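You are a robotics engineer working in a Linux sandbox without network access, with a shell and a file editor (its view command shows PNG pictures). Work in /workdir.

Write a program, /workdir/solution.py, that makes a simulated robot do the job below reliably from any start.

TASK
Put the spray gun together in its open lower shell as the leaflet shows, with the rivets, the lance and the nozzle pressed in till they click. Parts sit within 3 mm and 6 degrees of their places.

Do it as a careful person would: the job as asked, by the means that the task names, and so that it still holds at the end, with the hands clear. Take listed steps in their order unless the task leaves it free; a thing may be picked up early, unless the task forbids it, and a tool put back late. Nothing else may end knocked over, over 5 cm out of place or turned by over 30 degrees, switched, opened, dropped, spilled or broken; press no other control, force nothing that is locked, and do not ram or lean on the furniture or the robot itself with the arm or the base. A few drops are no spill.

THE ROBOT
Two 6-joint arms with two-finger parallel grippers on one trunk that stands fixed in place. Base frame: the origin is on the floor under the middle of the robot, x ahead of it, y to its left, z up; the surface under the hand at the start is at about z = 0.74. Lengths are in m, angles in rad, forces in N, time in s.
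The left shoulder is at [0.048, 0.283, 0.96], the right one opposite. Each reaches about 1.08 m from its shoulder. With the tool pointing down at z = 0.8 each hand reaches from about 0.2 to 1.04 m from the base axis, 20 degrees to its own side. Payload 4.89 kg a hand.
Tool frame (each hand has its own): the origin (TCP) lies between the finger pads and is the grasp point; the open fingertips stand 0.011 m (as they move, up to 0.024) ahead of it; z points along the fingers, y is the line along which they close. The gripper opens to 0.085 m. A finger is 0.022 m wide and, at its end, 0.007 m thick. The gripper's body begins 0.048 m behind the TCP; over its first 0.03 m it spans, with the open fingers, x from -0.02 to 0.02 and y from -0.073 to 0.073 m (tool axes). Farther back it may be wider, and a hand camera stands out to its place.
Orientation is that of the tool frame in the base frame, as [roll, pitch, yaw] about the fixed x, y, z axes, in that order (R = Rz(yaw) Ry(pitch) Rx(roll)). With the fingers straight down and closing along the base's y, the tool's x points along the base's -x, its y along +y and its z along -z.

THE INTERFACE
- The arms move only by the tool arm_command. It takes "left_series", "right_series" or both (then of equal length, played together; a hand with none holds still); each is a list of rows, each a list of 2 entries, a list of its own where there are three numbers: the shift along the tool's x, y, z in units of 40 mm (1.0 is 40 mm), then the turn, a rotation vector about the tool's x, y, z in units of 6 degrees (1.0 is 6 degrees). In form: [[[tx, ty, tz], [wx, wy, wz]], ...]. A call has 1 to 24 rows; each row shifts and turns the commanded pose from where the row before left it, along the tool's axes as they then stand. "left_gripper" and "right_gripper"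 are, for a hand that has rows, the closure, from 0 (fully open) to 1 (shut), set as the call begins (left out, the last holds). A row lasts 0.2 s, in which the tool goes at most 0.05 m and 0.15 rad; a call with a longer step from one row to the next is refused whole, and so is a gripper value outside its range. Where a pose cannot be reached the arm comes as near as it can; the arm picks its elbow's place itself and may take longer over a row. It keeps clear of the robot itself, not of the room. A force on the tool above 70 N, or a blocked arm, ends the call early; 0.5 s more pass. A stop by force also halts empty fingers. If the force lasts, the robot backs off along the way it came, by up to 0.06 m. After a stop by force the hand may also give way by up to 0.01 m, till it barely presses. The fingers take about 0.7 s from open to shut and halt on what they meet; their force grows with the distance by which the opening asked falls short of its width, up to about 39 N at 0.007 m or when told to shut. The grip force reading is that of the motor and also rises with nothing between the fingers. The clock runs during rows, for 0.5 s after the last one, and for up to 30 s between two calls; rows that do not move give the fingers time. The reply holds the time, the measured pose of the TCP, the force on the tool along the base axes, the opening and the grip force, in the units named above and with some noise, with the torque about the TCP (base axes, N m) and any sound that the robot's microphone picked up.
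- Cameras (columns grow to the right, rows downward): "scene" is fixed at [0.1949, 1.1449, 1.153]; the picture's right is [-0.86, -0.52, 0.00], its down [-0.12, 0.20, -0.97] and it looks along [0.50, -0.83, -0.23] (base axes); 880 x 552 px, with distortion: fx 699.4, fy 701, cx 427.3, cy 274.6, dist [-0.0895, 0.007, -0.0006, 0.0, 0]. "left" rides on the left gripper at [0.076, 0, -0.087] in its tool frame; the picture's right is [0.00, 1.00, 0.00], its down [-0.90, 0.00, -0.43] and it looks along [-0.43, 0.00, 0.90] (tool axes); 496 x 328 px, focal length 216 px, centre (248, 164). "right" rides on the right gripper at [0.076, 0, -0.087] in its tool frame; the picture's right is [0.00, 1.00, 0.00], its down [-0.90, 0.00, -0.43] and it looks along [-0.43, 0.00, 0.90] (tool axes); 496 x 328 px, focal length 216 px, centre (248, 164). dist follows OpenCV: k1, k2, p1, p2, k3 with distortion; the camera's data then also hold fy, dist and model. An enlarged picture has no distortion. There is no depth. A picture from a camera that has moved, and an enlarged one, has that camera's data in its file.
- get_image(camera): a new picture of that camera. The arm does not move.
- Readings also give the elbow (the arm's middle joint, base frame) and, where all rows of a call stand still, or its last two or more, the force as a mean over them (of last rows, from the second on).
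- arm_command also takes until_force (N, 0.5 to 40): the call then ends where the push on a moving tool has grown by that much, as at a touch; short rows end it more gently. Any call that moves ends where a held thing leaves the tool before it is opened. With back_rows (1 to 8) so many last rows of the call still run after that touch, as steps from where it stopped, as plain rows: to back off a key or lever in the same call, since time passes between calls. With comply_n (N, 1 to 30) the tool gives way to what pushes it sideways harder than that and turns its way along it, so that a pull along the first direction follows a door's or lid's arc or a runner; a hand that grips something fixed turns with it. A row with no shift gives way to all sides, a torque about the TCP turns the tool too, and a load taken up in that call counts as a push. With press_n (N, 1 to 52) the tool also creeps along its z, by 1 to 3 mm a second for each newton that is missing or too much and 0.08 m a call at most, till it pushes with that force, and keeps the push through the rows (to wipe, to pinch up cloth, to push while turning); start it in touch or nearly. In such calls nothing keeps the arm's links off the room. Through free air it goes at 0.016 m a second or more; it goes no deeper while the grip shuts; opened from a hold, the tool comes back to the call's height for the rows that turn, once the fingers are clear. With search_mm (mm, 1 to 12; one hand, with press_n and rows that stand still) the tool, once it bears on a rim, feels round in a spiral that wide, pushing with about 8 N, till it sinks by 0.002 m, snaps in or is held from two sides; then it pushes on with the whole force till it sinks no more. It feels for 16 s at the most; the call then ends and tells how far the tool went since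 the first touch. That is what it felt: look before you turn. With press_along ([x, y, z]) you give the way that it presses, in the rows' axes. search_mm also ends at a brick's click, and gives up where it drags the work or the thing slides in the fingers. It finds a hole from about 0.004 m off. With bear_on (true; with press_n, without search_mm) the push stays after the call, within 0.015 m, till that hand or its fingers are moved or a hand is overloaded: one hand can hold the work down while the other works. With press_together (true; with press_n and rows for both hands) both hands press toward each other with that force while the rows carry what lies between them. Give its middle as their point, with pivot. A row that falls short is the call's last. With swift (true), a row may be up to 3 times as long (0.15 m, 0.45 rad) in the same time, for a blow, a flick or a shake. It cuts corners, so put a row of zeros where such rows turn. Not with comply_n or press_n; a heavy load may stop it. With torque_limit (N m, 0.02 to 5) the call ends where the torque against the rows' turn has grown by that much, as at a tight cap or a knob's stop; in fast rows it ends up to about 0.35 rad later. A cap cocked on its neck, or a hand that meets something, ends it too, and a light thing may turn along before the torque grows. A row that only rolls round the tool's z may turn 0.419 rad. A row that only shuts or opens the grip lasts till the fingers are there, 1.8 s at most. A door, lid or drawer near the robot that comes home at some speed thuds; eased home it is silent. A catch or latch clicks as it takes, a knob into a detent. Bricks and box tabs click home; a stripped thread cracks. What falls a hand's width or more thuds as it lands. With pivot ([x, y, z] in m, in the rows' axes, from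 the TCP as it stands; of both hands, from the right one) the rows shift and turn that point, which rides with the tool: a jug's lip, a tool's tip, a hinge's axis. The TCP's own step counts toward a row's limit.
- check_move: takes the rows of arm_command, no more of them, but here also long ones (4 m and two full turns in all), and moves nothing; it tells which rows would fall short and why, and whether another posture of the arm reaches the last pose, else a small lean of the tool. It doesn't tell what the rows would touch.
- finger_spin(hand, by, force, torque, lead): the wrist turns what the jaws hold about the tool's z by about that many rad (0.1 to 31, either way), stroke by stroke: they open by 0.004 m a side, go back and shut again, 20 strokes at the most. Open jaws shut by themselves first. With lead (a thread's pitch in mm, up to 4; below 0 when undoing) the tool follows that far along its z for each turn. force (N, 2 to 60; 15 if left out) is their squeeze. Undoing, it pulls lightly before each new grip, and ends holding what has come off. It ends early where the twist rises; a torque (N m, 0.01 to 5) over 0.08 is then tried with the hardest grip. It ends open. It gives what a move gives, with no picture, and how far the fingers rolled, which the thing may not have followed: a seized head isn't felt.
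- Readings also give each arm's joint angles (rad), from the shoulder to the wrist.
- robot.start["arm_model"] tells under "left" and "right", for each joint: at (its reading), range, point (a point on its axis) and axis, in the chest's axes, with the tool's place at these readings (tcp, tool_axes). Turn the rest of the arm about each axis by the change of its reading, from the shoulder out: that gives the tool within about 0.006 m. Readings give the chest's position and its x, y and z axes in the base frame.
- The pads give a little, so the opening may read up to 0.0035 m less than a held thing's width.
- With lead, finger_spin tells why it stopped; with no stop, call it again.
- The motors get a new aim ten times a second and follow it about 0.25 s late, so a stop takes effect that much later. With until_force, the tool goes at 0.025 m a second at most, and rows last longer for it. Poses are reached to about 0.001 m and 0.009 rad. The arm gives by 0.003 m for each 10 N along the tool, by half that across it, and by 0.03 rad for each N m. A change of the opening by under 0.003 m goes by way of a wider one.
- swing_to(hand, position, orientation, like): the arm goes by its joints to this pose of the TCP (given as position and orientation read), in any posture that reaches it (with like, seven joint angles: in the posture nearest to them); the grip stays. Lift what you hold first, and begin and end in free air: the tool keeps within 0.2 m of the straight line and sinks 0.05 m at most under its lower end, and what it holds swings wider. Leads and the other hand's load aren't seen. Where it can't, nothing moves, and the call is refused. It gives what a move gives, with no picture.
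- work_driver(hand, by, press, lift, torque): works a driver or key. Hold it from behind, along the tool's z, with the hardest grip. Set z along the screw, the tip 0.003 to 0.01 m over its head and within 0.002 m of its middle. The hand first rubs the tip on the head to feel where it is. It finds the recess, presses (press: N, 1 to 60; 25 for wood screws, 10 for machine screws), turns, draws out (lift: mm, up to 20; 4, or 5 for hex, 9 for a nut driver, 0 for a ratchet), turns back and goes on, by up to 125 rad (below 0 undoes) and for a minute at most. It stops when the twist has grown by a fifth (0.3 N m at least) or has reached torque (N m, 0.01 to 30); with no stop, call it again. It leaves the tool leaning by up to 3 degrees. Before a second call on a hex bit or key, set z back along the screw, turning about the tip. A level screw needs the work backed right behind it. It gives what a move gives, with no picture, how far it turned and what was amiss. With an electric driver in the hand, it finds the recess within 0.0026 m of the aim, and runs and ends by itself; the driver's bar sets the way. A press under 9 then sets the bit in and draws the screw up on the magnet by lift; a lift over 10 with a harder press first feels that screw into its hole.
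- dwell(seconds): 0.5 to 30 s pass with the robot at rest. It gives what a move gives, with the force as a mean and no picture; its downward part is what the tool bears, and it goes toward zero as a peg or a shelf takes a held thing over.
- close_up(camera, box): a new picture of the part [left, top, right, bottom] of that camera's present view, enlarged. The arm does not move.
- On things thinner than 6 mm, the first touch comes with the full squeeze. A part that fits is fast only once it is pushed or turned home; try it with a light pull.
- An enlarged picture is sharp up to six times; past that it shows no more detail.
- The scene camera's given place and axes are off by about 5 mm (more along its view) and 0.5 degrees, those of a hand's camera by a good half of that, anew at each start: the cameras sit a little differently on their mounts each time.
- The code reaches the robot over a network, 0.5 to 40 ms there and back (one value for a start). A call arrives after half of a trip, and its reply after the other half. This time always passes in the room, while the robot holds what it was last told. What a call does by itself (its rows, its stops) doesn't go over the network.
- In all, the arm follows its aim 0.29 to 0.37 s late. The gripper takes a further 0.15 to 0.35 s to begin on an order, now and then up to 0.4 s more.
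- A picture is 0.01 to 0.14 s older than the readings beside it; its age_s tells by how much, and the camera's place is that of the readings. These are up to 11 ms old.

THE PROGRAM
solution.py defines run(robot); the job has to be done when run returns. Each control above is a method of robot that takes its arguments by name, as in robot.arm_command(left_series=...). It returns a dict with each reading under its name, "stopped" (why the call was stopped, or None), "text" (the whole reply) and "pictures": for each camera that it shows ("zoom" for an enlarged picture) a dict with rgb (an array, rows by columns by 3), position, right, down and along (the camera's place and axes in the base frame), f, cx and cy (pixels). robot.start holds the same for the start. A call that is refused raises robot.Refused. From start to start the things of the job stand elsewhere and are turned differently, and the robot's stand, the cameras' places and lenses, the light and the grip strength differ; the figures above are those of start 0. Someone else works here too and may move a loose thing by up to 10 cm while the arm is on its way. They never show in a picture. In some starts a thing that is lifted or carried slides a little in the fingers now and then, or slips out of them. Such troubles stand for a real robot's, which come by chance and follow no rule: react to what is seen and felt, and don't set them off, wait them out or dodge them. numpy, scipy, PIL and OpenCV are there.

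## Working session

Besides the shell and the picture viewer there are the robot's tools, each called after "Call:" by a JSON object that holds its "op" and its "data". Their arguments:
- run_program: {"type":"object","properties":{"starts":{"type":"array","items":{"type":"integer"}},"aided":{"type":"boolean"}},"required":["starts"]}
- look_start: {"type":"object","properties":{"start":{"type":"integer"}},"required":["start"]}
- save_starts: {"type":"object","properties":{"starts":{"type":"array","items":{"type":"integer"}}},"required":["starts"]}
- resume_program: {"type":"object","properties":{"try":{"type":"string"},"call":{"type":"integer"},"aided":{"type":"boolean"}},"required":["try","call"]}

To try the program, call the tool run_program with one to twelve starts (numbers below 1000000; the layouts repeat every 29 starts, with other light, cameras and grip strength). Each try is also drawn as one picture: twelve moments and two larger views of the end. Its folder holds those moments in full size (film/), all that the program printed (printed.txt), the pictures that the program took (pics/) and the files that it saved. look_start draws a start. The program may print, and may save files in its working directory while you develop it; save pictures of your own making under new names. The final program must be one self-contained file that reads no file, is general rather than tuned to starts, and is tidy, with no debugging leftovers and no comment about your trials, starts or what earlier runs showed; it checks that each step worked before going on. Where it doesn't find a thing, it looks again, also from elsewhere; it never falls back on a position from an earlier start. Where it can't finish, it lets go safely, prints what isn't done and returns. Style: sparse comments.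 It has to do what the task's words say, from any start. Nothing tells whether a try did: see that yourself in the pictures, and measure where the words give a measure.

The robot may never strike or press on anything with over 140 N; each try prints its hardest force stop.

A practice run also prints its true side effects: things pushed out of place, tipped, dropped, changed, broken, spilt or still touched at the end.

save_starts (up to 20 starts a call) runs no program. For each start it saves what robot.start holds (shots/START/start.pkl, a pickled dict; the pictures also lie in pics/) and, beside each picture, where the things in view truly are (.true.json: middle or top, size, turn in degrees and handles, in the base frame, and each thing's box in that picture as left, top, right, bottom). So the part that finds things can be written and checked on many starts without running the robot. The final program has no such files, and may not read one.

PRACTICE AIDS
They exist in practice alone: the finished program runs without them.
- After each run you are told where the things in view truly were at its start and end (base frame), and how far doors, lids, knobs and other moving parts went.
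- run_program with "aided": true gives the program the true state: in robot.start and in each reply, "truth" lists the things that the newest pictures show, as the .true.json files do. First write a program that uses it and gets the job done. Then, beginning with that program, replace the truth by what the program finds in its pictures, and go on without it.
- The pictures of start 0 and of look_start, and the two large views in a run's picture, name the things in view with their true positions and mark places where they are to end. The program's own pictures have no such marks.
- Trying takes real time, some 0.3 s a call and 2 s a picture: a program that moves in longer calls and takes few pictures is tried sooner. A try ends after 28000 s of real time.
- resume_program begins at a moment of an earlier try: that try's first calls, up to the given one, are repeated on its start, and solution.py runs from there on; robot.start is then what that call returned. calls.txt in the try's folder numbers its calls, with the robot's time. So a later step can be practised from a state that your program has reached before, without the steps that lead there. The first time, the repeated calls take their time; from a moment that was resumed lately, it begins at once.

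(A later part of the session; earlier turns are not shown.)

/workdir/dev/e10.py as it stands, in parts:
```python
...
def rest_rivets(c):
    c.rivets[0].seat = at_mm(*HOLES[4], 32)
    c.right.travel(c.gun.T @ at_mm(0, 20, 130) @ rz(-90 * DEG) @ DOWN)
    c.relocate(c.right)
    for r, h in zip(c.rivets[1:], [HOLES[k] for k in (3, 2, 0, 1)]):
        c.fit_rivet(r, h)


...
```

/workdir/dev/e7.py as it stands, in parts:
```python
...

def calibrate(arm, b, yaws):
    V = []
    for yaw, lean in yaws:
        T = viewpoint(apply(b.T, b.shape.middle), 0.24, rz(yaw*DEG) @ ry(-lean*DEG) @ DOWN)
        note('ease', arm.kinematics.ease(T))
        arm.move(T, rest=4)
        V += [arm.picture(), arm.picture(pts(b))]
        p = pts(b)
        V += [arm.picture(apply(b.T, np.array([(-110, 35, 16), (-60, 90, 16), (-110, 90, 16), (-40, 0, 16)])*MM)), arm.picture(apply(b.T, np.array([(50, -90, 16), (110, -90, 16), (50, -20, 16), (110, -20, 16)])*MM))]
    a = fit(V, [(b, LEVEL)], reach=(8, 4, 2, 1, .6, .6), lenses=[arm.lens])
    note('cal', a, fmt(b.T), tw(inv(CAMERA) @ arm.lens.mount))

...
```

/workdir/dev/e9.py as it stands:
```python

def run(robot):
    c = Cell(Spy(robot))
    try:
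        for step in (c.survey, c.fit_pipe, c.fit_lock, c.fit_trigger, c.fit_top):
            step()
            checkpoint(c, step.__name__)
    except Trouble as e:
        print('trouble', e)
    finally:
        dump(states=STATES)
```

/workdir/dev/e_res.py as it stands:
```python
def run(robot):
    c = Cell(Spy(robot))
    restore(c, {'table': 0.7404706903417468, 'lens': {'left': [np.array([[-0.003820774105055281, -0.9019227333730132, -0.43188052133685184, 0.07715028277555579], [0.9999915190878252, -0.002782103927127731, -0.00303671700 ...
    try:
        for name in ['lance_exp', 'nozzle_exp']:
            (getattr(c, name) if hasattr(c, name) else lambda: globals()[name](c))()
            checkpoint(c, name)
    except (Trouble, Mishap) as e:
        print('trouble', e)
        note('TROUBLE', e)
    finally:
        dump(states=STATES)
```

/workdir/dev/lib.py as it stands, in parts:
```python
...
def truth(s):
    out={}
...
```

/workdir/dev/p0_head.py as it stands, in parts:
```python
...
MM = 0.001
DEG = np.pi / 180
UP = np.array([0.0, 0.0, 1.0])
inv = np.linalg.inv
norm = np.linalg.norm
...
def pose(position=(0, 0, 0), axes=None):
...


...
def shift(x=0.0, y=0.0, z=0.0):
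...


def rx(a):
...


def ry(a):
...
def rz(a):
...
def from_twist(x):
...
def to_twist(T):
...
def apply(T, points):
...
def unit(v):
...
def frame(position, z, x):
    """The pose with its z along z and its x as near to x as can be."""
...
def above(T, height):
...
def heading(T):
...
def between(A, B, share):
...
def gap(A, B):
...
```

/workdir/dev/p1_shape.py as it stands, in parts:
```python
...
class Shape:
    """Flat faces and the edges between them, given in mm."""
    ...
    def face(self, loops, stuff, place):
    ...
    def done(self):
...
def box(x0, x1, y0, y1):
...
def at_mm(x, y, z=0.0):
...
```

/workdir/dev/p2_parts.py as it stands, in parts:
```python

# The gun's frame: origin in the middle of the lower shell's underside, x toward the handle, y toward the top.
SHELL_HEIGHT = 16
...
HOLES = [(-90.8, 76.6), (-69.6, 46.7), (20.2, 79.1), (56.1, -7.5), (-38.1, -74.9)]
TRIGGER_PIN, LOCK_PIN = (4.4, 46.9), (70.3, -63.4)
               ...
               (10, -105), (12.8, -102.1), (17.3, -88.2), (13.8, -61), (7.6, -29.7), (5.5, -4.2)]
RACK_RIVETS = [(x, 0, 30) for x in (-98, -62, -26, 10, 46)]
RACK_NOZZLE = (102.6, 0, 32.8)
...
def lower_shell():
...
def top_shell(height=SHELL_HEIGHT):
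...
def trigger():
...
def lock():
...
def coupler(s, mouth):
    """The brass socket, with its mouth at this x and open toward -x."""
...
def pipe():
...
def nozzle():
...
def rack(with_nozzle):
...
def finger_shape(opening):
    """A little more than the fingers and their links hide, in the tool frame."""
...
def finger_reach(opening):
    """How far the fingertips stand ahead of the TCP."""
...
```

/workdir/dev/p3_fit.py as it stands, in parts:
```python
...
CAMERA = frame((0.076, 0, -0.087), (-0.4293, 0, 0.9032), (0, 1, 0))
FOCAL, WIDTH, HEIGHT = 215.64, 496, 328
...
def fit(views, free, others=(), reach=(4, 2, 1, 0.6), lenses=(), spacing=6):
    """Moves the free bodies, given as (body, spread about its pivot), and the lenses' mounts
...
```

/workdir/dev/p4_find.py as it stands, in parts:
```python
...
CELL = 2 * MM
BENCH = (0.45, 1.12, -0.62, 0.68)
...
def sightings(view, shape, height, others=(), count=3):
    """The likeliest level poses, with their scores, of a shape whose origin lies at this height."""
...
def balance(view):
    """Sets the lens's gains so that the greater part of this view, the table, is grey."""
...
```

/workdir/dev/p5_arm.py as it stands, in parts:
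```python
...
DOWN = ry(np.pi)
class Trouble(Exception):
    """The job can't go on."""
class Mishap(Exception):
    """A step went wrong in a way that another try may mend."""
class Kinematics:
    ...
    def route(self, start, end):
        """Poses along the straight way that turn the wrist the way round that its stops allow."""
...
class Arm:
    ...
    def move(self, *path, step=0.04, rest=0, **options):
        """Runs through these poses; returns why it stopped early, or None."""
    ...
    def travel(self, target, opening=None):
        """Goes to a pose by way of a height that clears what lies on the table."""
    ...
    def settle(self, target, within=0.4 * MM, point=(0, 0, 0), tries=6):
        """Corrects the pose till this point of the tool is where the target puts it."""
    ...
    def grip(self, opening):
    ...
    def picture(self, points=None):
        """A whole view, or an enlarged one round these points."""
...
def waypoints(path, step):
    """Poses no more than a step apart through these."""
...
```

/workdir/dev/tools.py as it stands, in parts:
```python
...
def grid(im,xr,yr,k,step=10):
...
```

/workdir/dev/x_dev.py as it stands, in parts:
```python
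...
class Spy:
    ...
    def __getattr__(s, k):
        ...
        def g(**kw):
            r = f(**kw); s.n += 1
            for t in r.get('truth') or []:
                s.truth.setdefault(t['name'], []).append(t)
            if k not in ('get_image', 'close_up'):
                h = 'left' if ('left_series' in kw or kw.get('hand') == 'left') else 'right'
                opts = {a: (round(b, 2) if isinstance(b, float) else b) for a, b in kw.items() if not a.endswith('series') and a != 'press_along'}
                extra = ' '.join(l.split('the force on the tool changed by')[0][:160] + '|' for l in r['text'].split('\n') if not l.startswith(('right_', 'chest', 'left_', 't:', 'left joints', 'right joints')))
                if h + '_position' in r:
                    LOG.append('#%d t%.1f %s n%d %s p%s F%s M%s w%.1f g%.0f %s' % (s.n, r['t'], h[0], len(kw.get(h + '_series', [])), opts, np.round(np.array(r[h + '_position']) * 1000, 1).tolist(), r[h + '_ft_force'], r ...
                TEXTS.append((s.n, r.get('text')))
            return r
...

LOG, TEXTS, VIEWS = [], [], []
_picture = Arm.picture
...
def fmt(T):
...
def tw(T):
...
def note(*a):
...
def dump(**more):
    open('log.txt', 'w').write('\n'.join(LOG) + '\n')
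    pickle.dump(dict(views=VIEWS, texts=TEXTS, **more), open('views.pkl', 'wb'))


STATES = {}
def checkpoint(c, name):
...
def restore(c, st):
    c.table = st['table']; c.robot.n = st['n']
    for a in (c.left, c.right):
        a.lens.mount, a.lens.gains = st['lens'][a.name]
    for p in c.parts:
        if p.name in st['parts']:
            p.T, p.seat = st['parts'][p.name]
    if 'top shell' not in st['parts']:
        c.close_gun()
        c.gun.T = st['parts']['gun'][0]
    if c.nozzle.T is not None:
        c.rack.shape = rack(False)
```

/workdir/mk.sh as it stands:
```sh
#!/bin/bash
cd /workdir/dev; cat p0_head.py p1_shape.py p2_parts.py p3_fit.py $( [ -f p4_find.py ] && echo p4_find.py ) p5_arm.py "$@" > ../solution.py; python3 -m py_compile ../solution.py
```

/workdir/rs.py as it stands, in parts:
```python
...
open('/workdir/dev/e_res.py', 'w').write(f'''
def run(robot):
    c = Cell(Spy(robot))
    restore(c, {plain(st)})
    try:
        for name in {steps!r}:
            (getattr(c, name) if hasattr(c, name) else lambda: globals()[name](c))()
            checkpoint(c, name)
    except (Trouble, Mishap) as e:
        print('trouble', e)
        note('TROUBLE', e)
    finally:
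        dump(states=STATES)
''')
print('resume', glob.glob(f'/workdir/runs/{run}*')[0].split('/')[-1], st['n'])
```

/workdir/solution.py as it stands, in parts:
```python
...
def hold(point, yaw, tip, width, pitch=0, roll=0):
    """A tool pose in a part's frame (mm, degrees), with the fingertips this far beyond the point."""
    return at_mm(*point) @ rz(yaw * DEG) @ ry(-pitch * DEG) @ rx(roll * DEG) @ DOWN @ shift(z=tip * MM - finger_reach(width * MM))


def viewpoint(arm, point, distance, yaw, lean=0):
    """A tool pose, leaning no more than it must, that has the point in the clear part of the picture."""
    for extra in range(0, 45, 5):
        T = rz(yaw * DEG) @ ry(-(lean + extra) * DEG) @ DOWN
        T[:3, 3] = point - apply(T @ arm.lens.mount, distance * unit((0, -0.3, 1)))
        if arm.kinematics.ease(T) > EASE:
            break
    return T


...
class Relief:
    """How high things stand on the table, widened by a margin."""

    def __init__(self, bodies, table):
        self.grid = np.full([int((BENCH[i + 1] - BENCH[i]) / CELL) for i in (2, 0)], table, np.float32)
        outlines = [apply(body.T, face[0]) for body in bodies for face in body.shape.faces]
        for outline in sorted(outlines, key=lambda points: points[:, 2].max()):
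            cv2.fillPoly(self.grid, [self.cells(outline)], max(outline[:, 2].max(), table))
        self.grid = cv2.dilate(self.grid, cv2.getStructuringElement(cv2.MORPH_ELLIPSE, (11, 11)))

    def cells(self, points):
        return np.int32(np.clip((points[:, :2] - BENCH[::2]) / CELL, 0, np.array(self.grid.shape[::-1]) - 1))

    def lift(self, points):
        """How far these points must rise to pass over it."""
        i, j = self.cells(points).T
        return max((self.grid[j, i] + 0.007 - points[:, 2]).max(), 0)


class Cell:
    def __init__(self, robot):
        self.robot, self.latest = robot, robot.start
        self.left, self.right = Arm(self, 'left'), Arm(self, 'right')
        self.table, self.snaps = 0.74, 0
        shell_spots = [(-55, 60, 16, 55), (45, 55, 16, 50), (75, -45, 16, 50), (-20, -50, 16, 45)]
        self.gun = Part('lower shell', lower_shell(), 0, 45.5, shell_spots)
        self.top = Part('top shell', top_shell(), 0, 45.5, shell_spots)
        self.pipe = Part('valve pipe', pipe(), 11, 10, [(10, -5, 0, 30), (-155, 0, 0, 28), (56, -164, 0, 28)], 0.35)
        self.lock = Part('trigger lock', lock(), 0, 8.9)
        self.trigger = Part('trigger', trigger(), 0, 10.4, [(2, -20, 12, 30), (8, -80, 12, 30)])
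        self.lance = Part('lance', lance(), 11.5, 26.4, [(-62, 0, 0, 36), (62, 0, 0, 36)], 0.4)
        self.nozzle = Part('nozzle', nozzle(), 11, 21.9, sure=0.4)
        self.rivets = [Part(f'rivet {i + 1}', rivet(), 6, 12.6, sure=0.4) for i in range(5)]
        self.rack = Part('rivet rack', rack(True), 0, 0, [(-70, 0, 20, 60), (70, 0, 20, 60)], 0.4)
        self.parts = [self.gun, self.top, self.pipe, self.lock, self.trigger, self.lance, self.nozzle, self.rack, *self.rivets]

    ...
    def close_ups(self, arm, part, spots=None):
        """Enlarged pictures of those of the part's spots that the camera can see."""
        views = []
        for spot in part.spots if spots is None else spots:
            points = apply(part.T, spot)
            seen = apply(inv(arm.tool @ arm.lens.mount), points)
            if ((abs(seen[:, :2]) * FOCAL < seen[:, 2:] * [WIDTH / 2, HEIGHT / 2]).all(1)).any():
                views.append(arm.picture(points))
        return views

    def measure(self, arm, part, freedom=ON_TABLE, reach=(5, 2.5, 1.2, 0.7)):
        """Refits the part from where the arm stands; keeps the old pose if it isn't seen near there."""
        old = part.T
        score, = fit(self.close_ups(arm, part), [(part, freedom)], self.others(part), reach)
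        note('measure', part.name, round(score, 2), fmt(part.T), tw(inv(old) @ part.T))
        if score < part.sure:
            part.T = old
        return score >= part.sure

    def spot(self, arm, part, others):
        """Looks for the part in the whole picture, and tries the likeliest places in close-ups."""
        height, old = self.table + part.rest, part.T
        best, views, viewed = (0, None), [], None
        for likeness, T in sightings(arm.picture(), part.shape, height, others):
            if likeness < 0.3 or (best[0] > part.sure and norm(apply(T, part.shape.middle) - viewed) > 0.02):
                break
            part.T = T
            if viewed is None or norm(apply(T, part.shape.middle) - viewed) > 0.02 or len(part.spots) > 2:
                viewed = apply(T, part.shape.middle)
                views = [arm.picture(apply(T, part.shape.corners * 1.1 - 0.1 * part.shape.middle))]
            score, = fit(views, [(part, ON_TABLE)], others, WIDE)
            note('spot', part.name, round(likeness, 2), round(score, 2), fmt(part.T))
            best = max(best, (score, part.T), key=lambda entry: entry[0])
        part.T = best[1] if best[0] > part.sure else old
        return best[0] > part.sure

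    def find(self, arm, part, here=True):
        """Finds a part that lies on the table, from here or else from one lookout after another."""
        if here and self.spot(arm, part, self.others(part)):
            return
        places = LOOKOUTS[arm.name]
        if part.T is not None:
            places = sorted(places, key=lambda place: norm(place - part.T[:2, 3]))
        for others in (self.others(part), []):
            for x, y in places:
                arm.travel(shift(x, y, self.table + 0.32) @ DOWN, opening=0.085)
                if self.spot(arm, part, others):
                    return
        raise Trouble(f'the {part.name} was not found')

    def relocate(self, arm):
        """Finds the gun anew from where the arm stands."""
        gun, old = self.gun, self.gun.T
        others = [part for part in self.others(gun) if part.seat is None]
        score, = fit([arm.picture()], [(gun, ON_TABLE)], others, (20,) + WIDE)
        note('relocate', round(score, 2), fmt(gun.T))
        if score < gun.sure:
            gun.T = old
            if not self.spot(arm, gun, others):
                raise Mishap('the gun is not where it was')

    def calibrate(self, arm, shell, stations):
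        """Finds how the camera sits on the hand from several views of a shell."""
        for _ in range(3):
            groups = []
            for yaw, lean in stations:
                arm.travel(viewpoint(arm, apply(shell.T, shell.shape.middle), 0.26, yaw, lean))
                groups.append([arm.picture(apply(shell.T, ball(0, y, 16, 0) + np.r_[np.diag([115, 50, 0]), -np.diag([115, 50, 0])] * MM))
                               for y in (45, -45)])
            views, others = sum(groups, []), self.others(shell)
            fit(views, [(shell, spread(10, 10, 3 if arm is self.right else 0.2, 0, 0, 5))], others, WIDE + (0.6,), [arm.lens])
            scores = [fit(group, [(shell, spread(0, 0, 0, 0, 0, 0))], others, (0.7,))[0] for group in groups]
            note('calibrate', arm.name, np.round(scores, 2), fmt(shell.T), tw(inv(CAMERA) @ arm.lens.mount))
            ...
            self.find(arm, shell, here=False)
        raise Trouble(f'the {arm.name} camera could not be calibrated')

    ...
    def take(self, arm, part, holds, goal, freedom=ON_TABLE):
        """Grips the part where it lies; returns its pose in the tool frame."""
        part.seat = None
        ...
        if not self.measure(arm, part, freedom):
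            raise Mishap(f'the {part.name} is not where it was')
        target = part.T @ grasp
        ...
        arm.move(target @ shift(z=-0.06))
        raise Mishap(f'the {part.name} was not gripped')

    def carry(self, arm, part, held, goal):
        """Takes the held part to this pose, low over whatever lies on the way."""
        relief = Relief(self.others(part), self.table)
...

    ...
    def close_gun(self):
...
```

View /workdir/pics/s1.png

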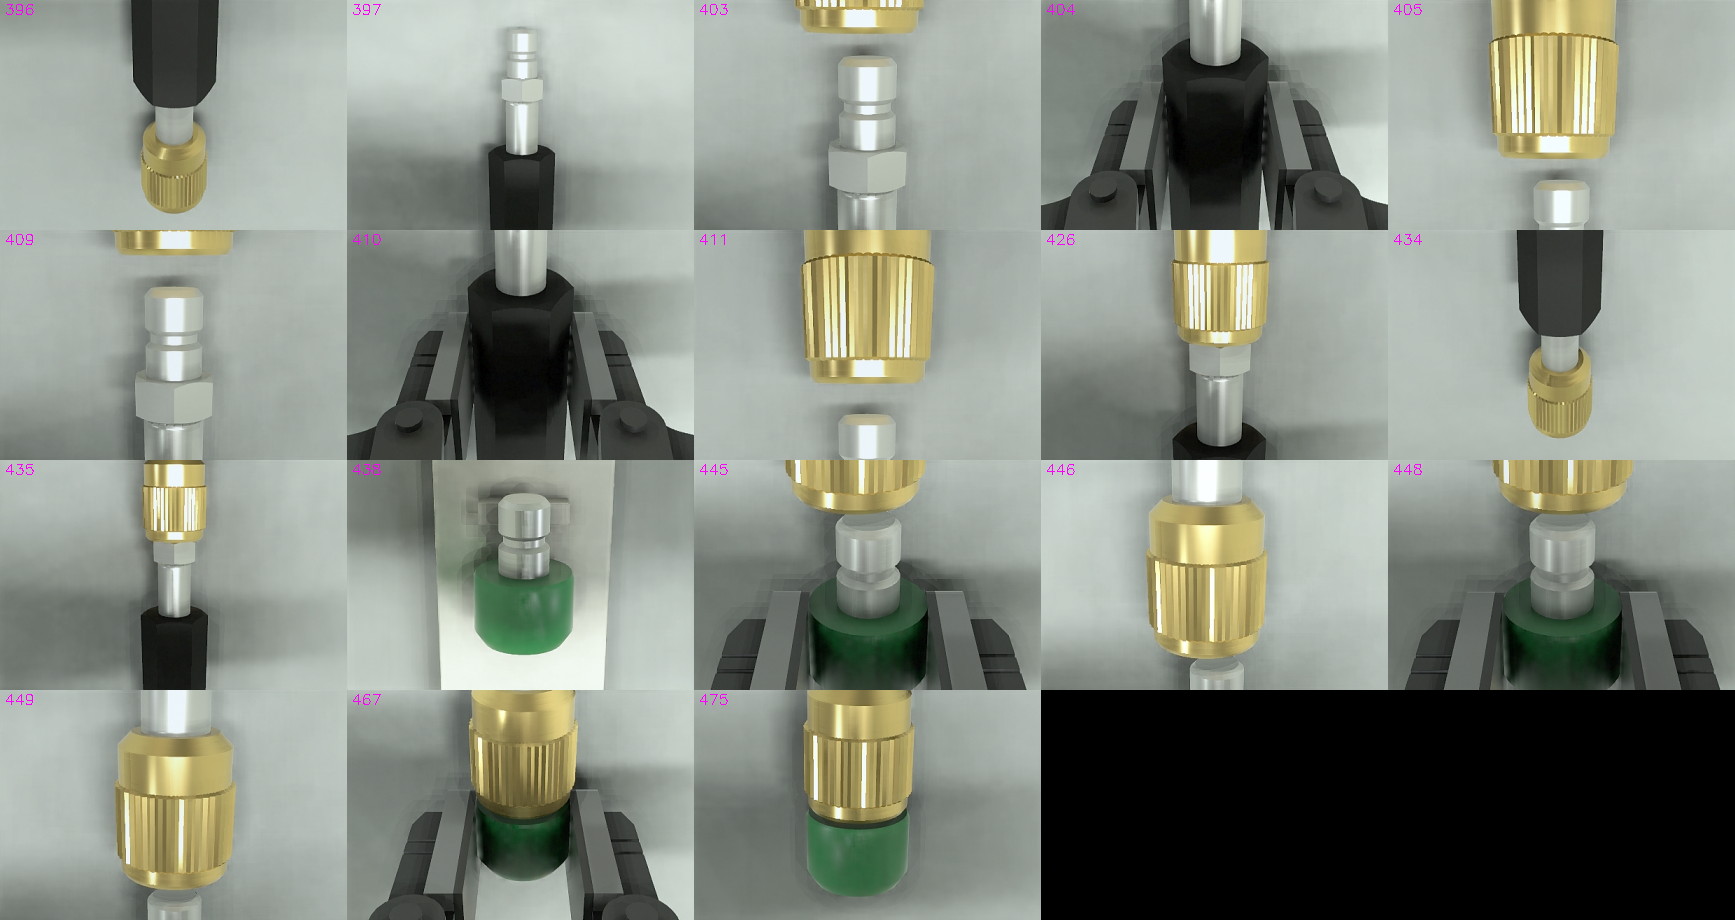

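```bash
cd /workdir && cat > dev/p6_job.py <<'E'

# ---------------------------------------------------------------- the work cell

def spread(x, y, z, roll, pitch, yaw):
    return np.maximum([x * MM, y * MM, z * MM, roll * DEG, pitch * DEG, yaw * DEG], 1e-5)


FIXED = spread(0, 0, 0, 0, 0, 0)
ON_TABLE = spread(10, 10, 0, 0, 0, 10)
NUDGED = spread(2, 2, 0, 0, 0, 1)
SEATED = spread(3, 3, 0.1, 0.3, 0.3, 6)
IN_HAND = spread(1.5, 0.3, 1.5, 0.5, 3, 0.5)
NARROW = (4, 2, 1, 0.6, 0.6)
WIDE = (10, 5, 2.5, 1.2, 0.7)
EASE = 0.4
PARKED = {'left': shift(0.56, 0.36, 0.98) @ DOWN, 'right': shift(0.58, -0.36, 0.98) @ DOWN}
LOOKOUTS = {'left': [(0.76, 0.05), (0.74, 0.27), (0.66, 0.14), (0.8, 0.2), (0.7, 0.42)],
            'right': [(0.77, -0.2), (0.74, -0.04), (0.66, -0.15), (0.8, -0.3)]}


class Part(Body):
    """rest: the height of its origin on the table; width: where it is gripped; spots: what to enlarge (all mm)."""

    def __init__(self, name, shape, rest, width, spots=None, sure=0.5):
        super().__init__(shape, None)
        self.name, self.rest, self.width, self.sure = name, rest * MM, width * MM, sure
        self.spots = [shape.corners] if spots is None else [ball(*spot) for spot in spots]
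        self.seat = None


def ball(x, y, z, radius):
    return (np.array([x, y, z]) + radius * np.r_[np.eye(3), -np.eye(3)]) * MM


def hold(point, yaw, tip, width, pitch=0, roll=0):
    """A tool pose in a part's frame (mm, degrees), with the fingertips this far beyond the point."""
    reach = tip * MM - finger_reach(width * MM)
    return at_mm(*point) @ rz(yaw * DEG) @ ry(-pitch * DEG) @ rx(roll * DEG) @ DOWN @ shift(z=reach)


def leaning_holds(point, yaw, width, pitches):
    """Holds whose lowest fingertip corner is level with the point."""
    return [hold(point, yaw, -11 * abs(np.tan(pitch * DEG)), width, pitch) for pitch in pitches]


def viewpoint(arm, point, distance, yaw, lean=0):
    """A tool pose, leaning no more than it must, that has the point in the clear part of the picture."""
    for extra in range(0, 45, 5):
        T = rz(yaw * DEG) @ ry(-(lean + extra) * DEG) @ DOWN
        T[:3, 3] = point - apply(T @ arm.lens.mount, distance * unit((0, -0.3, 1)))
        if arm.kinematics.ease(T) > EASE:
            break
    return T


class Relief:
    """How high things stand on the table, widened by a margin."""

    def __init__(self, bodies, table):
        self.grid = np.full([int((BENCH[i + 1] - BENCH[i]) / CELL) for i in (2, 0)], table, np.float32)
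        outlines = [apply(body.T, face[0]) for body in bodies for face in body.shape.faces]
        for outline in sorted(outlines, key=lambda points: points[:, 2].max()):
            cv2.fillPoly(self.grid, [self.cells(outline)], max(outline[:, 2].max(), table))
        self.grid = cv2.dilate(self.grid, cv2.getStructuringElement(cv2.MORPH_ELLIPSE, (11, 11)))

    def cells(self, points):
        return np.int32(np.clip((points[:, :2] - BENCH[::2]) / CELL, 0, np.array(self.grid.shape[::-1]) - 1))

    def lift(self, points):
        """How far these points must rise to pass over it."""
        i, j = self.cells(points).T
        return max((self.grid[j, i] + 0.007 - points[:, 2]).max(), 0)


class Cell:
    """What is known of the table, and the ways to look at and handle the things on it."""

    def __init__(self, robot):
        self.robot, self.latest = robot, robot.start
        self.left, self.right = Arm(self, 'left'), Arm(self, 'right')
        self.table, self.snaps = 0.74, 0
        shell_spots = [(-55, 60, 16, 55), (45, 55, 16, 50), (75, -45, 16, 50), (-20, -50, 16, 45)]
        self.gun = Part('lower shell', lower_shell(), 0, 45.5, shell_spots)
        self.top = Part('top shell', top_shell(), 0, 45.5, shell_spots)
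        self.pipe = Part('valve pipe', pipe(), 11, 10, [(10, -5, 0, 30), (-155, 0, 0, 28), (56, -164, 0, 28)], 0.35)
        self.lock = Part('trigger lock', lock(), 0, 8.9)
        self.trigger = Part('trigger', trigger(), 0, 10.6, [(2, -20, 12, 30), (8, -80, 12, 30)])
        self.lance = Part('lance', lance(), 11.5, 25, [(-62, 0, 0, 36), (62, 0, 0, 36)], 0.4)
        self.nozzle = Part('nozzle', nozzle(), 11, 21.9, sure=0.4)
        self.rivets = [Part(f'rivet {i + 1}', rivet(), 6, 12.6, sure=0.35) for i in range(5)]
        self.rack = Part('rivet rack', rack(True), 0, 0, [(-70, 0, 20, 60), (70, 0, 20, 60)], 0.4)
        self.parts = [self.gun, self.top, self.pipe, self.lock, self.trigger, self.lance, self.nozzle, self.rack,
                      *self.rivets]

    # -------- seeing

    def others(self, *but):
        for part in self.parts:
            if part.seat is not None:
                part.T = self.gun.T @ part.seat
        return [part for part in self.parts if part.T is not None and part not in but]

    def close_ups(self, arm, part, spots=None):
        """Enlarged pictures of those of the part's spots that the camera can see."""
        views = []
        for spot in part.spots if spots is None else spots:
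            points = apply(part.T, spot)
            seen = apply(inv(arm.tool @ arm.lens.mount), points)
            if ((abs(seen[:, :2]) * FOCAL < seen[:, 2:] * [WIDTH / 2, HEIGHT / 2]).all(1)).any():
                views.append(arm.picture(points))
        return views

    def measure(self, arm, part, freedom=ON_TABLE):
        """Refits the part from where the arm stands; keeps the old pose if it isn't seen near there."""
        old, views = part.T, self.close_ups(arm, part)
        for reach in (NARROW, WIDE):
            score, = fit(views, [(part, freedom)], self.others(part), reach)
            note('measure', part.name, round(score, 2), fmt(part.T), tw(inv(old) @ part.T))
            if score > part.sure:
                return True
            part.T = old
        return False

    def spot(self, arm, part, others):
        """Looks for the part in the whole picture, and tries the likeliest places in close-ups."""
        height, old = self.table + part.rest, part.T
        best, views, viewed = (0, None), [], None
        for likeness, T in sightings(arm.picture(), part.shape, height, others):
            middle = apply(T, part.shape.middle)
            if likeness < 0.3 or (best[0] > part.sure and norm(middle - viewed) > 0.02):
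                break
            part.T = T
            if viewed is None or norm(middle - viewed) > 0.02 or len(part.spots) > 2:
                viewed = middle
                views = [arm.picture(middle + 1.1 * (apply(T, part.shape.corners) - middle))]
            score, = fit(views, [(part, ON_TABLE)], others, WIDE)
            note('spot', part.name, round(likeness, 2), round(score, 2), fmt(part.T))
            best = max(best, (score, part.T), key=lambda entry: entry[0])
        part.T = best[1] if best[0] > part.sure else old
        return best[0] > part.sure

    def find(self, arm, part, here=True):
        """Finds a part that lies on the table, from here or else from one lookout after another."""
        if here and self.spot(arm, part, self.others(part)):
            return
        places = LOOKOUTS[arm.name]
        if part.T is not None:
            places = sorted(places, key=lambda place: norm(place - part.T[:2, 3]))
        for others in (self.others(part), []):
            for x, y in places:
                arm.travel(shift(x, y, self.table + 0.32) @ DOWN, opening=0.085)
                if self.spot(arm, part, others):
                    return
        raise Trouble(f'the {part.name} was not found')

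    def relocate_gun(self, arm):
        gun, old = self.gun, self.gun.T
        others = [part for part in self.others(gun) if part.seat is None]
        score, = fit([arm.picture()], [(gun, ON_TABLE)], others, (20,) + WIDE)
        note('relocate', round(score, 2), fmt(gun.T))
        if score < gun.sure:
            gun.T = old
            if not self.spot(arm, gun, others):
                raise Mishap('the gun is not where it was')

    def calibrate(self, arm, shell, stations, height):
        """Finds how the camera sits on the hand from several views of a shell."""
        halves = [np.c_[box(-115, 115, y, y + 100), [16] * 4] * MM for y in (-95, -5)]
        for _ in range(3):
            groups = []
            for yaw, lean in stations:
                arm.travel(viewpoint(arm, apply(shell.T, shell.shape.middle), 0.26, yaw, lean))
                groups.append([arm.picture(apply(shell.T, half)) for half in halves])
            others = self.others(shell)
            fit(sum(groups, []), [(shell, spread(10, 10, height, 0, 0, 5))], others, WIDE + (0.6,), [arm.lens])
            scores = [fit(group, [(shell, FIXED)], others, (0.7,))[0] for group in groups]
            note('calibrate', arm.name, np.round(scores, 2), fmt(shell.T), tw(inv(CAMERA) @ arm.lens.mount))
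            if min(scores) > 0.55:
                return
            arm.lens.mount = CAMERA.copy()
            self.find(arm, shell, here=False)
        raise Trouble(f'the {arm.name} camera could not be calibrated')

    def survey(self):
        left, right = self.left, self.right
        left.travel(PARKED['left'])
        right.travel(shift(*LOOKOUTS['right'][0], 1.06) @ DOWN)
        balance(right.picture())
        self.find(right, self.top)
        self.find(right, self.rack)
        self.calibrate(right, self.top, [(70, 12), (15, 30), (-45, 15), (0, 0)], 3)
        self.table = self.rack.T[2, 3] = self.top.T[2, 3]
        self.measure(right, self.rack)
        self.rack.shape = rack(False)
        self.nozzle.T = self.rack.T @ at_mm(*RACK_NOZZLE)
        for part, place in zip(self.rivets, RACK_RIVETS):
            part.T = pose(apply(self.rack.T, np.array(place) * MM))
        right.travel(PARKED['right'])
        left.travel(shift(*LOOKOUTS['left'][0], 1.06) @ DOWN)
        balance(left.picture())
        self.find(left, self.gun)
        self.find(left, self.lance)
        self.calibrate(left, self.gun, [(20, 15), (-30, 32), (-20, 0), (-85, 15)], 0.2)
        self.gun.T[2, 3] = self.table
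        left.travel(shift(*LOOKOUTS['left'][1], 1.06) @ DOWN)
        for part in (self.pipe, self.trigger, self.lock):
            self.find(left, part)

    def sight(self, arm, part, held, joint):
        """Measures the held part and its host in the same pictures; returns the part's pose in the tool frame."""
        host, old = joint.host, joint.host.T
        part.T, part.pivot = arm.tool @ held, inv(held)
        views = self.close_ups(arm, part, joint.spots) + self.close_ups(arm, host, joint.host_spots)
        tool, others = views[0].tool, self.others(part, host, joint.behind)
        for reach, slack in ((NARROW, 1), (WIDE, 4)):
            part.T, host.T = tool @ held, old
            scores = fit(views, [(part, IN_HAND * [slack, 1, slack, 1, slack, 1]), (host, NUDGED * slack)], others, reach)
            note('sight', part.name, np.round(scores, 2), 'in hand', tw(inv(tool) @ part.T @ inv(held)), 'host', tw(inv(old) @ host.T))
            if min(scores) > 0.45:
                break
        part.pivot = np.eye(4)
        if scores[1] < 0.45:
            host.T = old
            if host is not self.gun:
                raise Mishap(f'the {host.name} is not where it was')
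            self.relocate_gun(arm)
        if scores[0] < 0.3:
            raise Mishap(f'the {part.name} is not seen in the hand')
        return inv(arm.tool) @ part.T

    def seated(self, arm, part, seat):
        """Whether the part lies in this seat in the gun."""
        part.seat, part.T = None, self.gun.T @ seat
        views = self.close_ups(arm, part) + [arm.picture(apply(self.gun.T, self.gun.shape.corners))]
        scores = fit(views, [(part, SEATED), (self.gun, NUDGED)], self.others(part, self.gun), NARROW)
        miss = norm(apply(part.T, part.shape.middle) - apply(self.gun.T @ seat, part.shape.middle))
        note('seated', part.name, np.round(scores, 2), tw(inv(self.gun.T @ seat) @ part.T), round(miss * 1000, 1))
        if scores[0] > part.sure and miss < 3 * MM and gap(self.gun.T @ seat, part.T)[1] < 4 * DEG:
            part.seat = inv(self.gun.T) @ part.T
        return part.seat is not None

    # -------- handling

    def finger_room(self, tool, opening, bodies):
        """How near the fingers come to these bodies or to the table."""
        reach, outer = finger_reach(opening), opening / 2 + 0.0075
        p = apply(inv(tool), np.concatenate([apply(body.T, body.shape.dots) for body in bodies]))
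        outside = np.c_[abs(p[:, 0]) - 0.011, abs(abs(p[:, 1]) - opening / 2 - 0.005) - 0.005, p[:, 2] - reach]
        tips = apply(tool, np.c_[box(-0.011, 0.011, -outer, outer), [reach] * 4])
        return min(norm(np.maximum(outside, 0), axis=1).min(), tips[:, 2].min() - self.table + 0.001)

    def choose(self, arm, part, holds, goal):
        """The first of the holds that has reach and finger room, or else the least bad."""
        others, costs = self.others(part), []
        for grasp in holds:
            poses = [part.T @ grasp, above(part.T @ grasp, 0.04), above(goal @ grasp, 0.035)]
            ease = min(arm.kinematics.ease(T) for T in poses)
            room = self.finger_room(poses[0], part.width + 0.008, others)
            costs.append(max(EASE - ease, 0) + 60 * max(0.002 - room, 0))
            if costs[-1] == 0:
                break
        note('choose', part.name, len(costs), np.round(costs, 2))
        return holds[int(np.argmin(costs))]

    def take(self, arm, part, holds, goal):
        """Grips the part where it lies; returns its pose in the tool frame."""
        part.seat = None
        grasp = self.choose(arm, part, holds, goal)
        arm.travel(part.T @ grasp @ shift(z=-0.085), opening=0.085)
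        if not self.measure(arm, part):
            raise Mishap(f'the {part.name} is not where it was')
        target, others = part.T @ grasp, self.others(part)
        for opening in part.width + np.array([0.016, 0.012, 0.008]):
            if self.finger_room(target, opening, others) > 0.002:
                break
        arm.move(target @ shift(z=-0.03), step=0.02, opening=opening, rest=3)
        arm.settle(target @ shift(z=-0.03), 1.2 * MM, tries=2)
        if not arm.move(arm.aim @ shift(z=0.03), step=0.005, until_force=5, rest=3):
            arm.grip(0)
            if abs(arm.opening - part.width) < 0.003:
                arm.load = arm.opening
                off = to_twist(inv(arm.tool) @ part.T @ grasp)
                note('off', tw(from_twist(off)))
                return from_twist(off * [1, 0, 1, 0, 1, 0]) @ inv(grasp)
            arm.grip(opening)
        arm.move(target @ shift(z=-0.06))
        raise Mishap(f'the {part.name} was not gripped')

    def carry(self, arm, part, held, goal):
        """Takes the held part to this pose, low over whatever lies on the way."""
        relief = Relief(self.others(part), self.table)
        points = np.r_[apply(held, part.shape.dots), finger_shape(part.width).dots]
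        stops = waypoints([arm.aim, *arm.kinematics.route(arm.aim, goal @ inv(held))], 0.015)
        lifts = maximum_filter1d([relief.lift(apply(T, points)) for T in stops], 3)
        note('carry', part.name, np.round(lifts * 1000).astype(int).tolist())
        if lifts[0] > 0.003:
            arm.move(above(stops[0], lifts[0]), step=0.005)
        arm.reach(*map(above, stops[1:], lifts[1:]), stops[-1], step=0.02)

    def release(self, arm):
        arm.grip(arm.opening + 0.008)
        arm.move(arm.aim @ shift(z=-0.025), step=0.008)
        arm.move(arm.aim @ shift(z=-0.05), step=0.02, opening=0.085, rest=4)

    def set_down(self, arm):
        arm.move(above(arm.aim, -0.012), step=0.003, until_force=3)
        self.release(arm)

    def insert(self, arm, part, held, joint):
        """Brings the held part in line with its seat and leads it in; returns its pose in the tool frame."""
        host, way = joint.host, np.array(joint.way)
        outside = shift(*-way * joint.clear) @ joint.seat
        self.carry(arm, part, held, host.T @ outside)
        for across in DITHER:
            for _ in range(3):
                held = self.sight(arm, part, held, joint)
                hover = host.T @ shift(*np.insert(across, abs(way).argmax(), 0) * MM) @ outside @ inv(held)
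                miss, twist = gap(arm.tool @ held, hover @ held)
                if miss < 3 * MM and twist < 2 * DEG:
                    break
                self.carry(arm, part, held, hover @ held)
            arm.settle(hover, 0.5 * MM, apply(held, joint.key))
            stroke = host.T[:3, :3] @ way * (joint.clear + 0.002)
            arm.move(shift(*stroke) @ arm.aim, step=0.003, until_force=joint.force, rest=2)
            rest = (host.T @ joint.seat - arm.tool @ held)[:3, 3] @ unit(stroke)
            note('in', part.name, round(rest * 1000, 1), tw(inv(host.T @ joint.seat) @ arm.tool @ held))
            if rest < joint.near:
                return held
            arm.move(hover, step=0.005, rest=3)
        raise Mishap(f'the {part.name} does not go in')

    def persist(self, arm, part, action):
        """Tries an action on a part again after each mishap."""
        for _ in range(6):
            try:
                return action()
            except Mishap as mishap:
                print(f'{mishap}; trying again')
                note('MISHAP', mishap)
                if arm.load is not None:
                    raise Trouble(str(mishap))
                arm.picture()
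                self.find(arm, part, here=False)
        raise Trouble(f'the {part.name} could not be handled')


DITHER = np.array([(0, 0), (0, 0), (0.7, 0.7), (-0.7, -0.7), (0.8, -0.8), (-0.8, 0.8), (0, 1.8), (0, -1.8)])


class Joint:
    """How a part goes into its seat in a host. clear: how far out it is lined up; near: how close counts as in;
    key: its leading point (all mm); behind: the part whose model the host stands in for."""

    def __init__(self, host, seat, clear, spots=None, host_spots=None, key=(0, 0, 0), near=2.5, force=6,
                 way=(0, 0, -1), behind=None):
        self.host, self.seat, self.spots, self.host_spots = host, seat, spots, host_spots
        self.clear, self.near, self.key = clear * MM, near * MM, np.array(key) * MM
        self.force, self.way, self.behind = force, way, behind


# ---------------------------------------------------------------- the job

GUN_PLACE = (0.745, 0.05)
LANCE_PLACE = (0.685, -0.25)


class Job(Cell):
    def lay_in(self, arm, part, holds, joint):
        def action():
            held = self.take(arm, part, holds, self.gun.T @ joint.seat)
            self.insert(arm, part, held, joint)
            self.release(arm)
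            if not self.seated(arm, part, joint.seat):
                raise Trouble(f'the {part.name} is not in its seat')
        self.persist(arm, part, action)

    def fit_pipe(self):
        holds = [hold((x, 0, 0), 0, 7 - 0.15 * roll, 10, roll=roll) for roll in (0, 8, 15, 22, 28) for x in (-58, -72, -86)]
        joint = Joint(self.gun, at_mm(*PIPE_SEAT), 22, [ball(15, 0, 0, 25), ball(-150, 0, 0, 22), ball(56, -164, 0, 25)],
                      [ball(-85, 40, 16, 45), ball(-40, -50, 16, 45)])
        self.lay_in(self.left, self.pipe, holds, joint)

    def fit_lock(self):
        holds = leaning_holds((-20, 0, 11), 180, 8.9, (0, -10, -20)) + leaning_holds((-20, 0, 11), 0, 8.9, (0, 10, 20))
        joint = Joint(self.gun, at_mm(*LOCK_PIN, 5.5), 27, None, [ball(75, -60, 16, 45)])
        self.lay_in(self.left, self.lock, holds, joint)

    def fit_trigger(self):
        holds = leaning_holds((4.8, -45, 11), 100.9, 10.6, (0, 10, 18, 25))
        joint = Joint(self.gun, at_mm(*TRIGGER_PIN, 5.5), 27, None, [ball(0, 50, 16, 50), ball(10, -60, 16, 55)])
        self.lay_in(self.left, self.trigger, holds, joint)

    def fit_top(self):
        self.left.travel(PARKED['left'])
        holds = leaning_holds((63.6, 12, 3), 102.4, 45.5, (0, 10, 18, 25))
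        joint = Joint(self.gun, at_mm(0, 0, SHELL_HEIGHT), 17, None, [])
        self.right.travel(self.gun.T @ self.choose(self.right, self.top, holds, self.gun.T @ joint.seat) @ shift(z=-0.085))
        if not self.measure(self.right, self.gun):
            self.relocate_gun(self.right)
        self.lay_in(self.right, self.top, holds, joint)
        self.parts.remove(self.top)
        self.gun.name, self.gun.shape = 'gun', top_shell(2 * SHELL_HEIGHT)

    def park_lance(self):
        arm, lance = self.right, self.lance
        goal = shift(*LANCE_PLACE, self.table + lance.rest) @ rz(90 * DEG)

        def action():
            held = self.take(arm, lance, [hold((0, 0, 0), yaw, 7, 26.4) for yaw in (0, 180)], goal)
            self.carry(arm, lance, held, above(pose(goal[:3, 3], lance.T[:3, :3]), 0.007))
            self.carry(arm, lance, held, above(goal, 0.007))
            lance.T = goal
            self.set_down(arm)
            if not self.measure(arm, lance):
                raise Mishap('the lance did not stay put')
        self.persist(arm, lance, action)

    def slide_gun(self, goal):
        arm, gun = self.left, self.gun

        def action():
            held = self.take(arm, gun, leaning_holds((71.5, -24, 5), 102.4, 45.5, (0, 10, 18, 25)), goal)
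            arm.reach(*(between(arm.tool @ held, goal, k / 20) @ inv(held) for k in range(1, 21)), step=0.008)
            gun.T = goal
            self.release(arm)
            if not self.measure(arm, gun):
                raise Mishap('the gun did not follow')
        self.persist(arm, gun, action)

    def turn_gun(self):
        """Brings the gun near and turns its muzzle to the right, where the rest of the parts are."""
        self.park_lance()
        self.right.travel(PARKED['right'])
        for yaw in (-95, 90):
            self.slide_gun(shift(*GUN_PLACE, self.table) @ rz(yaw * DEG))
        self.left.travel(PARKED['left'])

    def press_rivet(self, arm, rivet, seat):
        home = frame(apply(self.gun.T @ seat, (0, 0, 5.9 * MM)), -UP, arm.tool[:3, 0]) @ shift(z=-finger_reach(0))
        arm.move(above(home, 0.03), opening=0, rest=5)
        arm.reach(above(home, 0.012), step=0.008)
        for force in (12, 25):
            arm.move(above(home, -0.004 - force * 0.0005), step=0.002, until_force=force)
            rest = arm.tool[2, 3] - home[2, 3]
            note('pressed', round(rest * 1000, 1), self.snaps)
            if self.snaps:
                break
        arm.move(above(home, 0.02), step=0.005)
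        arm.reach(above(home, 0.06), opening=0.085)
        if not self.snaps or rest > 1.5 * MM:
            raise Trouble(f'{rivet.name} did not click')
        rivet.seat = seat

    def fit_rivet(self, rivet, hole):
        arm = self.right
        seat = at_mm(*hole, 2 * SHELL_HEIGHT) @ rz(-heading(self.gun.T))
        holds = [hold((0, 0, 3), 0, 4, 12.6, pitch) for pitch in (0, 8, 15, 22)]
        joint = Joint(self.gun, above(seat, 0.002), 28, [ball(0, 0, -10, 18)], [ball(*hole, 32, 12), ball(*hole, 32, 70)],
                      key=(0, 0, -26), near=6, force=3)
        self.snaps = 0
        self.lay_in(arm, rivet, holds, joint)
        self.press_rivet(arm, rivet, seat)

    def fit_rivets(self):
        for rivet, k in zip(self.rivets, (3, 2, 4, 0, 1)):
            self.fit_rivet(rivet, HOLES[k])

    def steady_gun(self):
        self.right.travel(PARKED['right'])
        self.gun.width = 0.0515
        self.persist(self.left, self.gun,
                     lambda: self.take(self.left, self.gun, [hold((-27, 63, 8), 180, -3, 51.5, 15)], self.gun.T))

    def plug_in(self, part, holds, behind, mouth, shoulder):
        """Pushes a part into the coupler whose mouth is at this x of the part behind it, and tries it with a pull."""
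        arm = self.right
        socket = Part('coupler', coupler(Shape(), 0).done(), 0, 0, [(12, 0, 0, 18)])
        tip = shoulder + PLUG_LENGTH
        joint = Joint(socket, at_mm(-shoulder, 0), PLUG_LENGTH + 5, [ball(tip - 12, 0, 0, 18), ball(max(tip - 65, -5), 0, 0, 25)],
                      key=(tip, 0, 0), near=5, way=(1, 0, 0), behind=behind)

        def action():
            socket.T = self.gun.T @ behind.seat @ at_mm(mouth, 0)
            held = self.take(arm, part, holds, socket.T @ joint.seat)
            self.snaps = 0
            held = self.insert(arm, part, held, joint)
            home = socket.T @ joint.seat @ inv(held)
            for depth in (0.005, 0.009, 0.014, 0.02):
                if not self.snaps:
                    arm.move(shift(*socket.T[:3, 0] * depth) @ home, step=0.002, until_force=20, rest=1)
            arm.move(home, step=0.003, rest=2)
            fast = arm.move(shift(*socket.T[:3, 0] * -0.012) @ home, step=0.002, until_force=4)
            note('pulled', fast is not None, self.snaps, tw(inv(socket.T @ joint.seat) @ arm.tool @ held))
            if not (fast and self.snaps):
                raise Mishap(f'the {part.name} did not click')
            part.T = arm.tool @ held
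            self.release(arm)
            self.measure(arm, part, NUDGED)
            part.seat = inv(self.gun.T) @ part.T
            note('seat', fmt(part.seat))
        self.persist(arm, part, action)

    def fit_lance(self):
        self.steady_gun()
        self.plug_in(self.lance, [hold((28, 0, 0), 180, 7, 26.4)], self.pipe, -177.7, 79.8)

    def fit_nozzle(self):
        self.plug_in(self.nozzle, [hold((-10.5, 0, 0), 180, 6, 21.9)], self.lance, -96, 0.5)
        self.right.travel(PARKED['right'])
        self.release(self.left)

    def straighten_trigger(self):
        """The trigger swings as the gun is handled: pinches it back to the middle of its play."""
        arm, seat = self.left, at_mm(*TRIGGER_PIN, 5.5)
        grasp = seat @ hold((10.3, -74, 9), -82.6, 0, 10.6)
        for _ in range(4):
            arm.travel(self.gun.T @ grasp @ shift(z=-0.085), opening=0.085)
            if not self.measure(arm, self.gun):
                self.relocate_gun(arm)
            self.seated(arm, self.trigger, seat)
            if abs(heading(inv(self.gun.T) @ self.trigger.T)) < 0.8 * DEG:
                return
            target = self.gun.T @ grasp
            arm.move(target @ shift(z=-0.03), step=0.02, opening=0.032, rest=3)
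            if not arm.move(target, step=0.005, until_force=5, rest=3):
                arm.settle(target)
                arm.grip(0.009)
            self.release(arm)

    def finish(self):
        self.straighten_trigger()
        self.left.travel(PARKED['left'])
E
python3 - <<'E'
p='/workdir/dev/p2_parts.py'; s=open(p).read()
s=s.replace("RACK_RIVETS =","PIPE_SEAT = (40.3, 61.8, 16)\nPLUG_LENGTH = 15.5\nRACK_RIVETS =")
open(p,'w').write(s)
p='/workdir/dev/x_dev.py'; s=open(p).read()
s=s.replace("        c.close_gun()\n","        c.parts.remove(c.top); c.gun.name, c.gun.shape = 'gun', top_shell(32)\n")
s=s.replace("            for t in r.get('truth') or []:\n                s.truth.setdefault(t['name'], []).append(t)\n","            for t in r.get('truth') or []:\n                TRUTH.append((s.n, t['name'], t.get('centre'), t.get('yaw')))\n")
s=s.replace("LOG, TEXTS, VIEWS = [], [], []","LOG, TEXTS, VIEWS, TRUTH = [], [], [], []").replace("texts=TEXTS,","texts=TEXTS, truth=TRUTH,")
open(p,'w').write(s)
open('/workdir/dev/e9.py','w').write('''

def run(robot):
    c = Job(Spy(robot))
    try:
        for name in ('survey', 'fit_pipe', 'fit_lock', 'fit_trigger', 'fit_top', 'turn_gun', 'fit_rivets', 'fit_lance', 'fit_nozzle', 'finish'):
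            getattr(c, name)()
            checkpoint(c, name)
    except (Trouble, Mishap) as e:
        print('trouble', e)
        note('TROUBLE', e)
        checkpoint(c, 'end')
    finally:
        dump(states=STATES)
''')
E
sed -i 's/c = Cell(Spy/c = Job(Spy/' rs.py; ./mk.sh p6_job.py x_dev.py e9.py; df -h /workdir | tail -1; du -sh runs; nproc
```

```text
/dev/vda        252G  2.0G   80G   3% /
452M	runs
2
```

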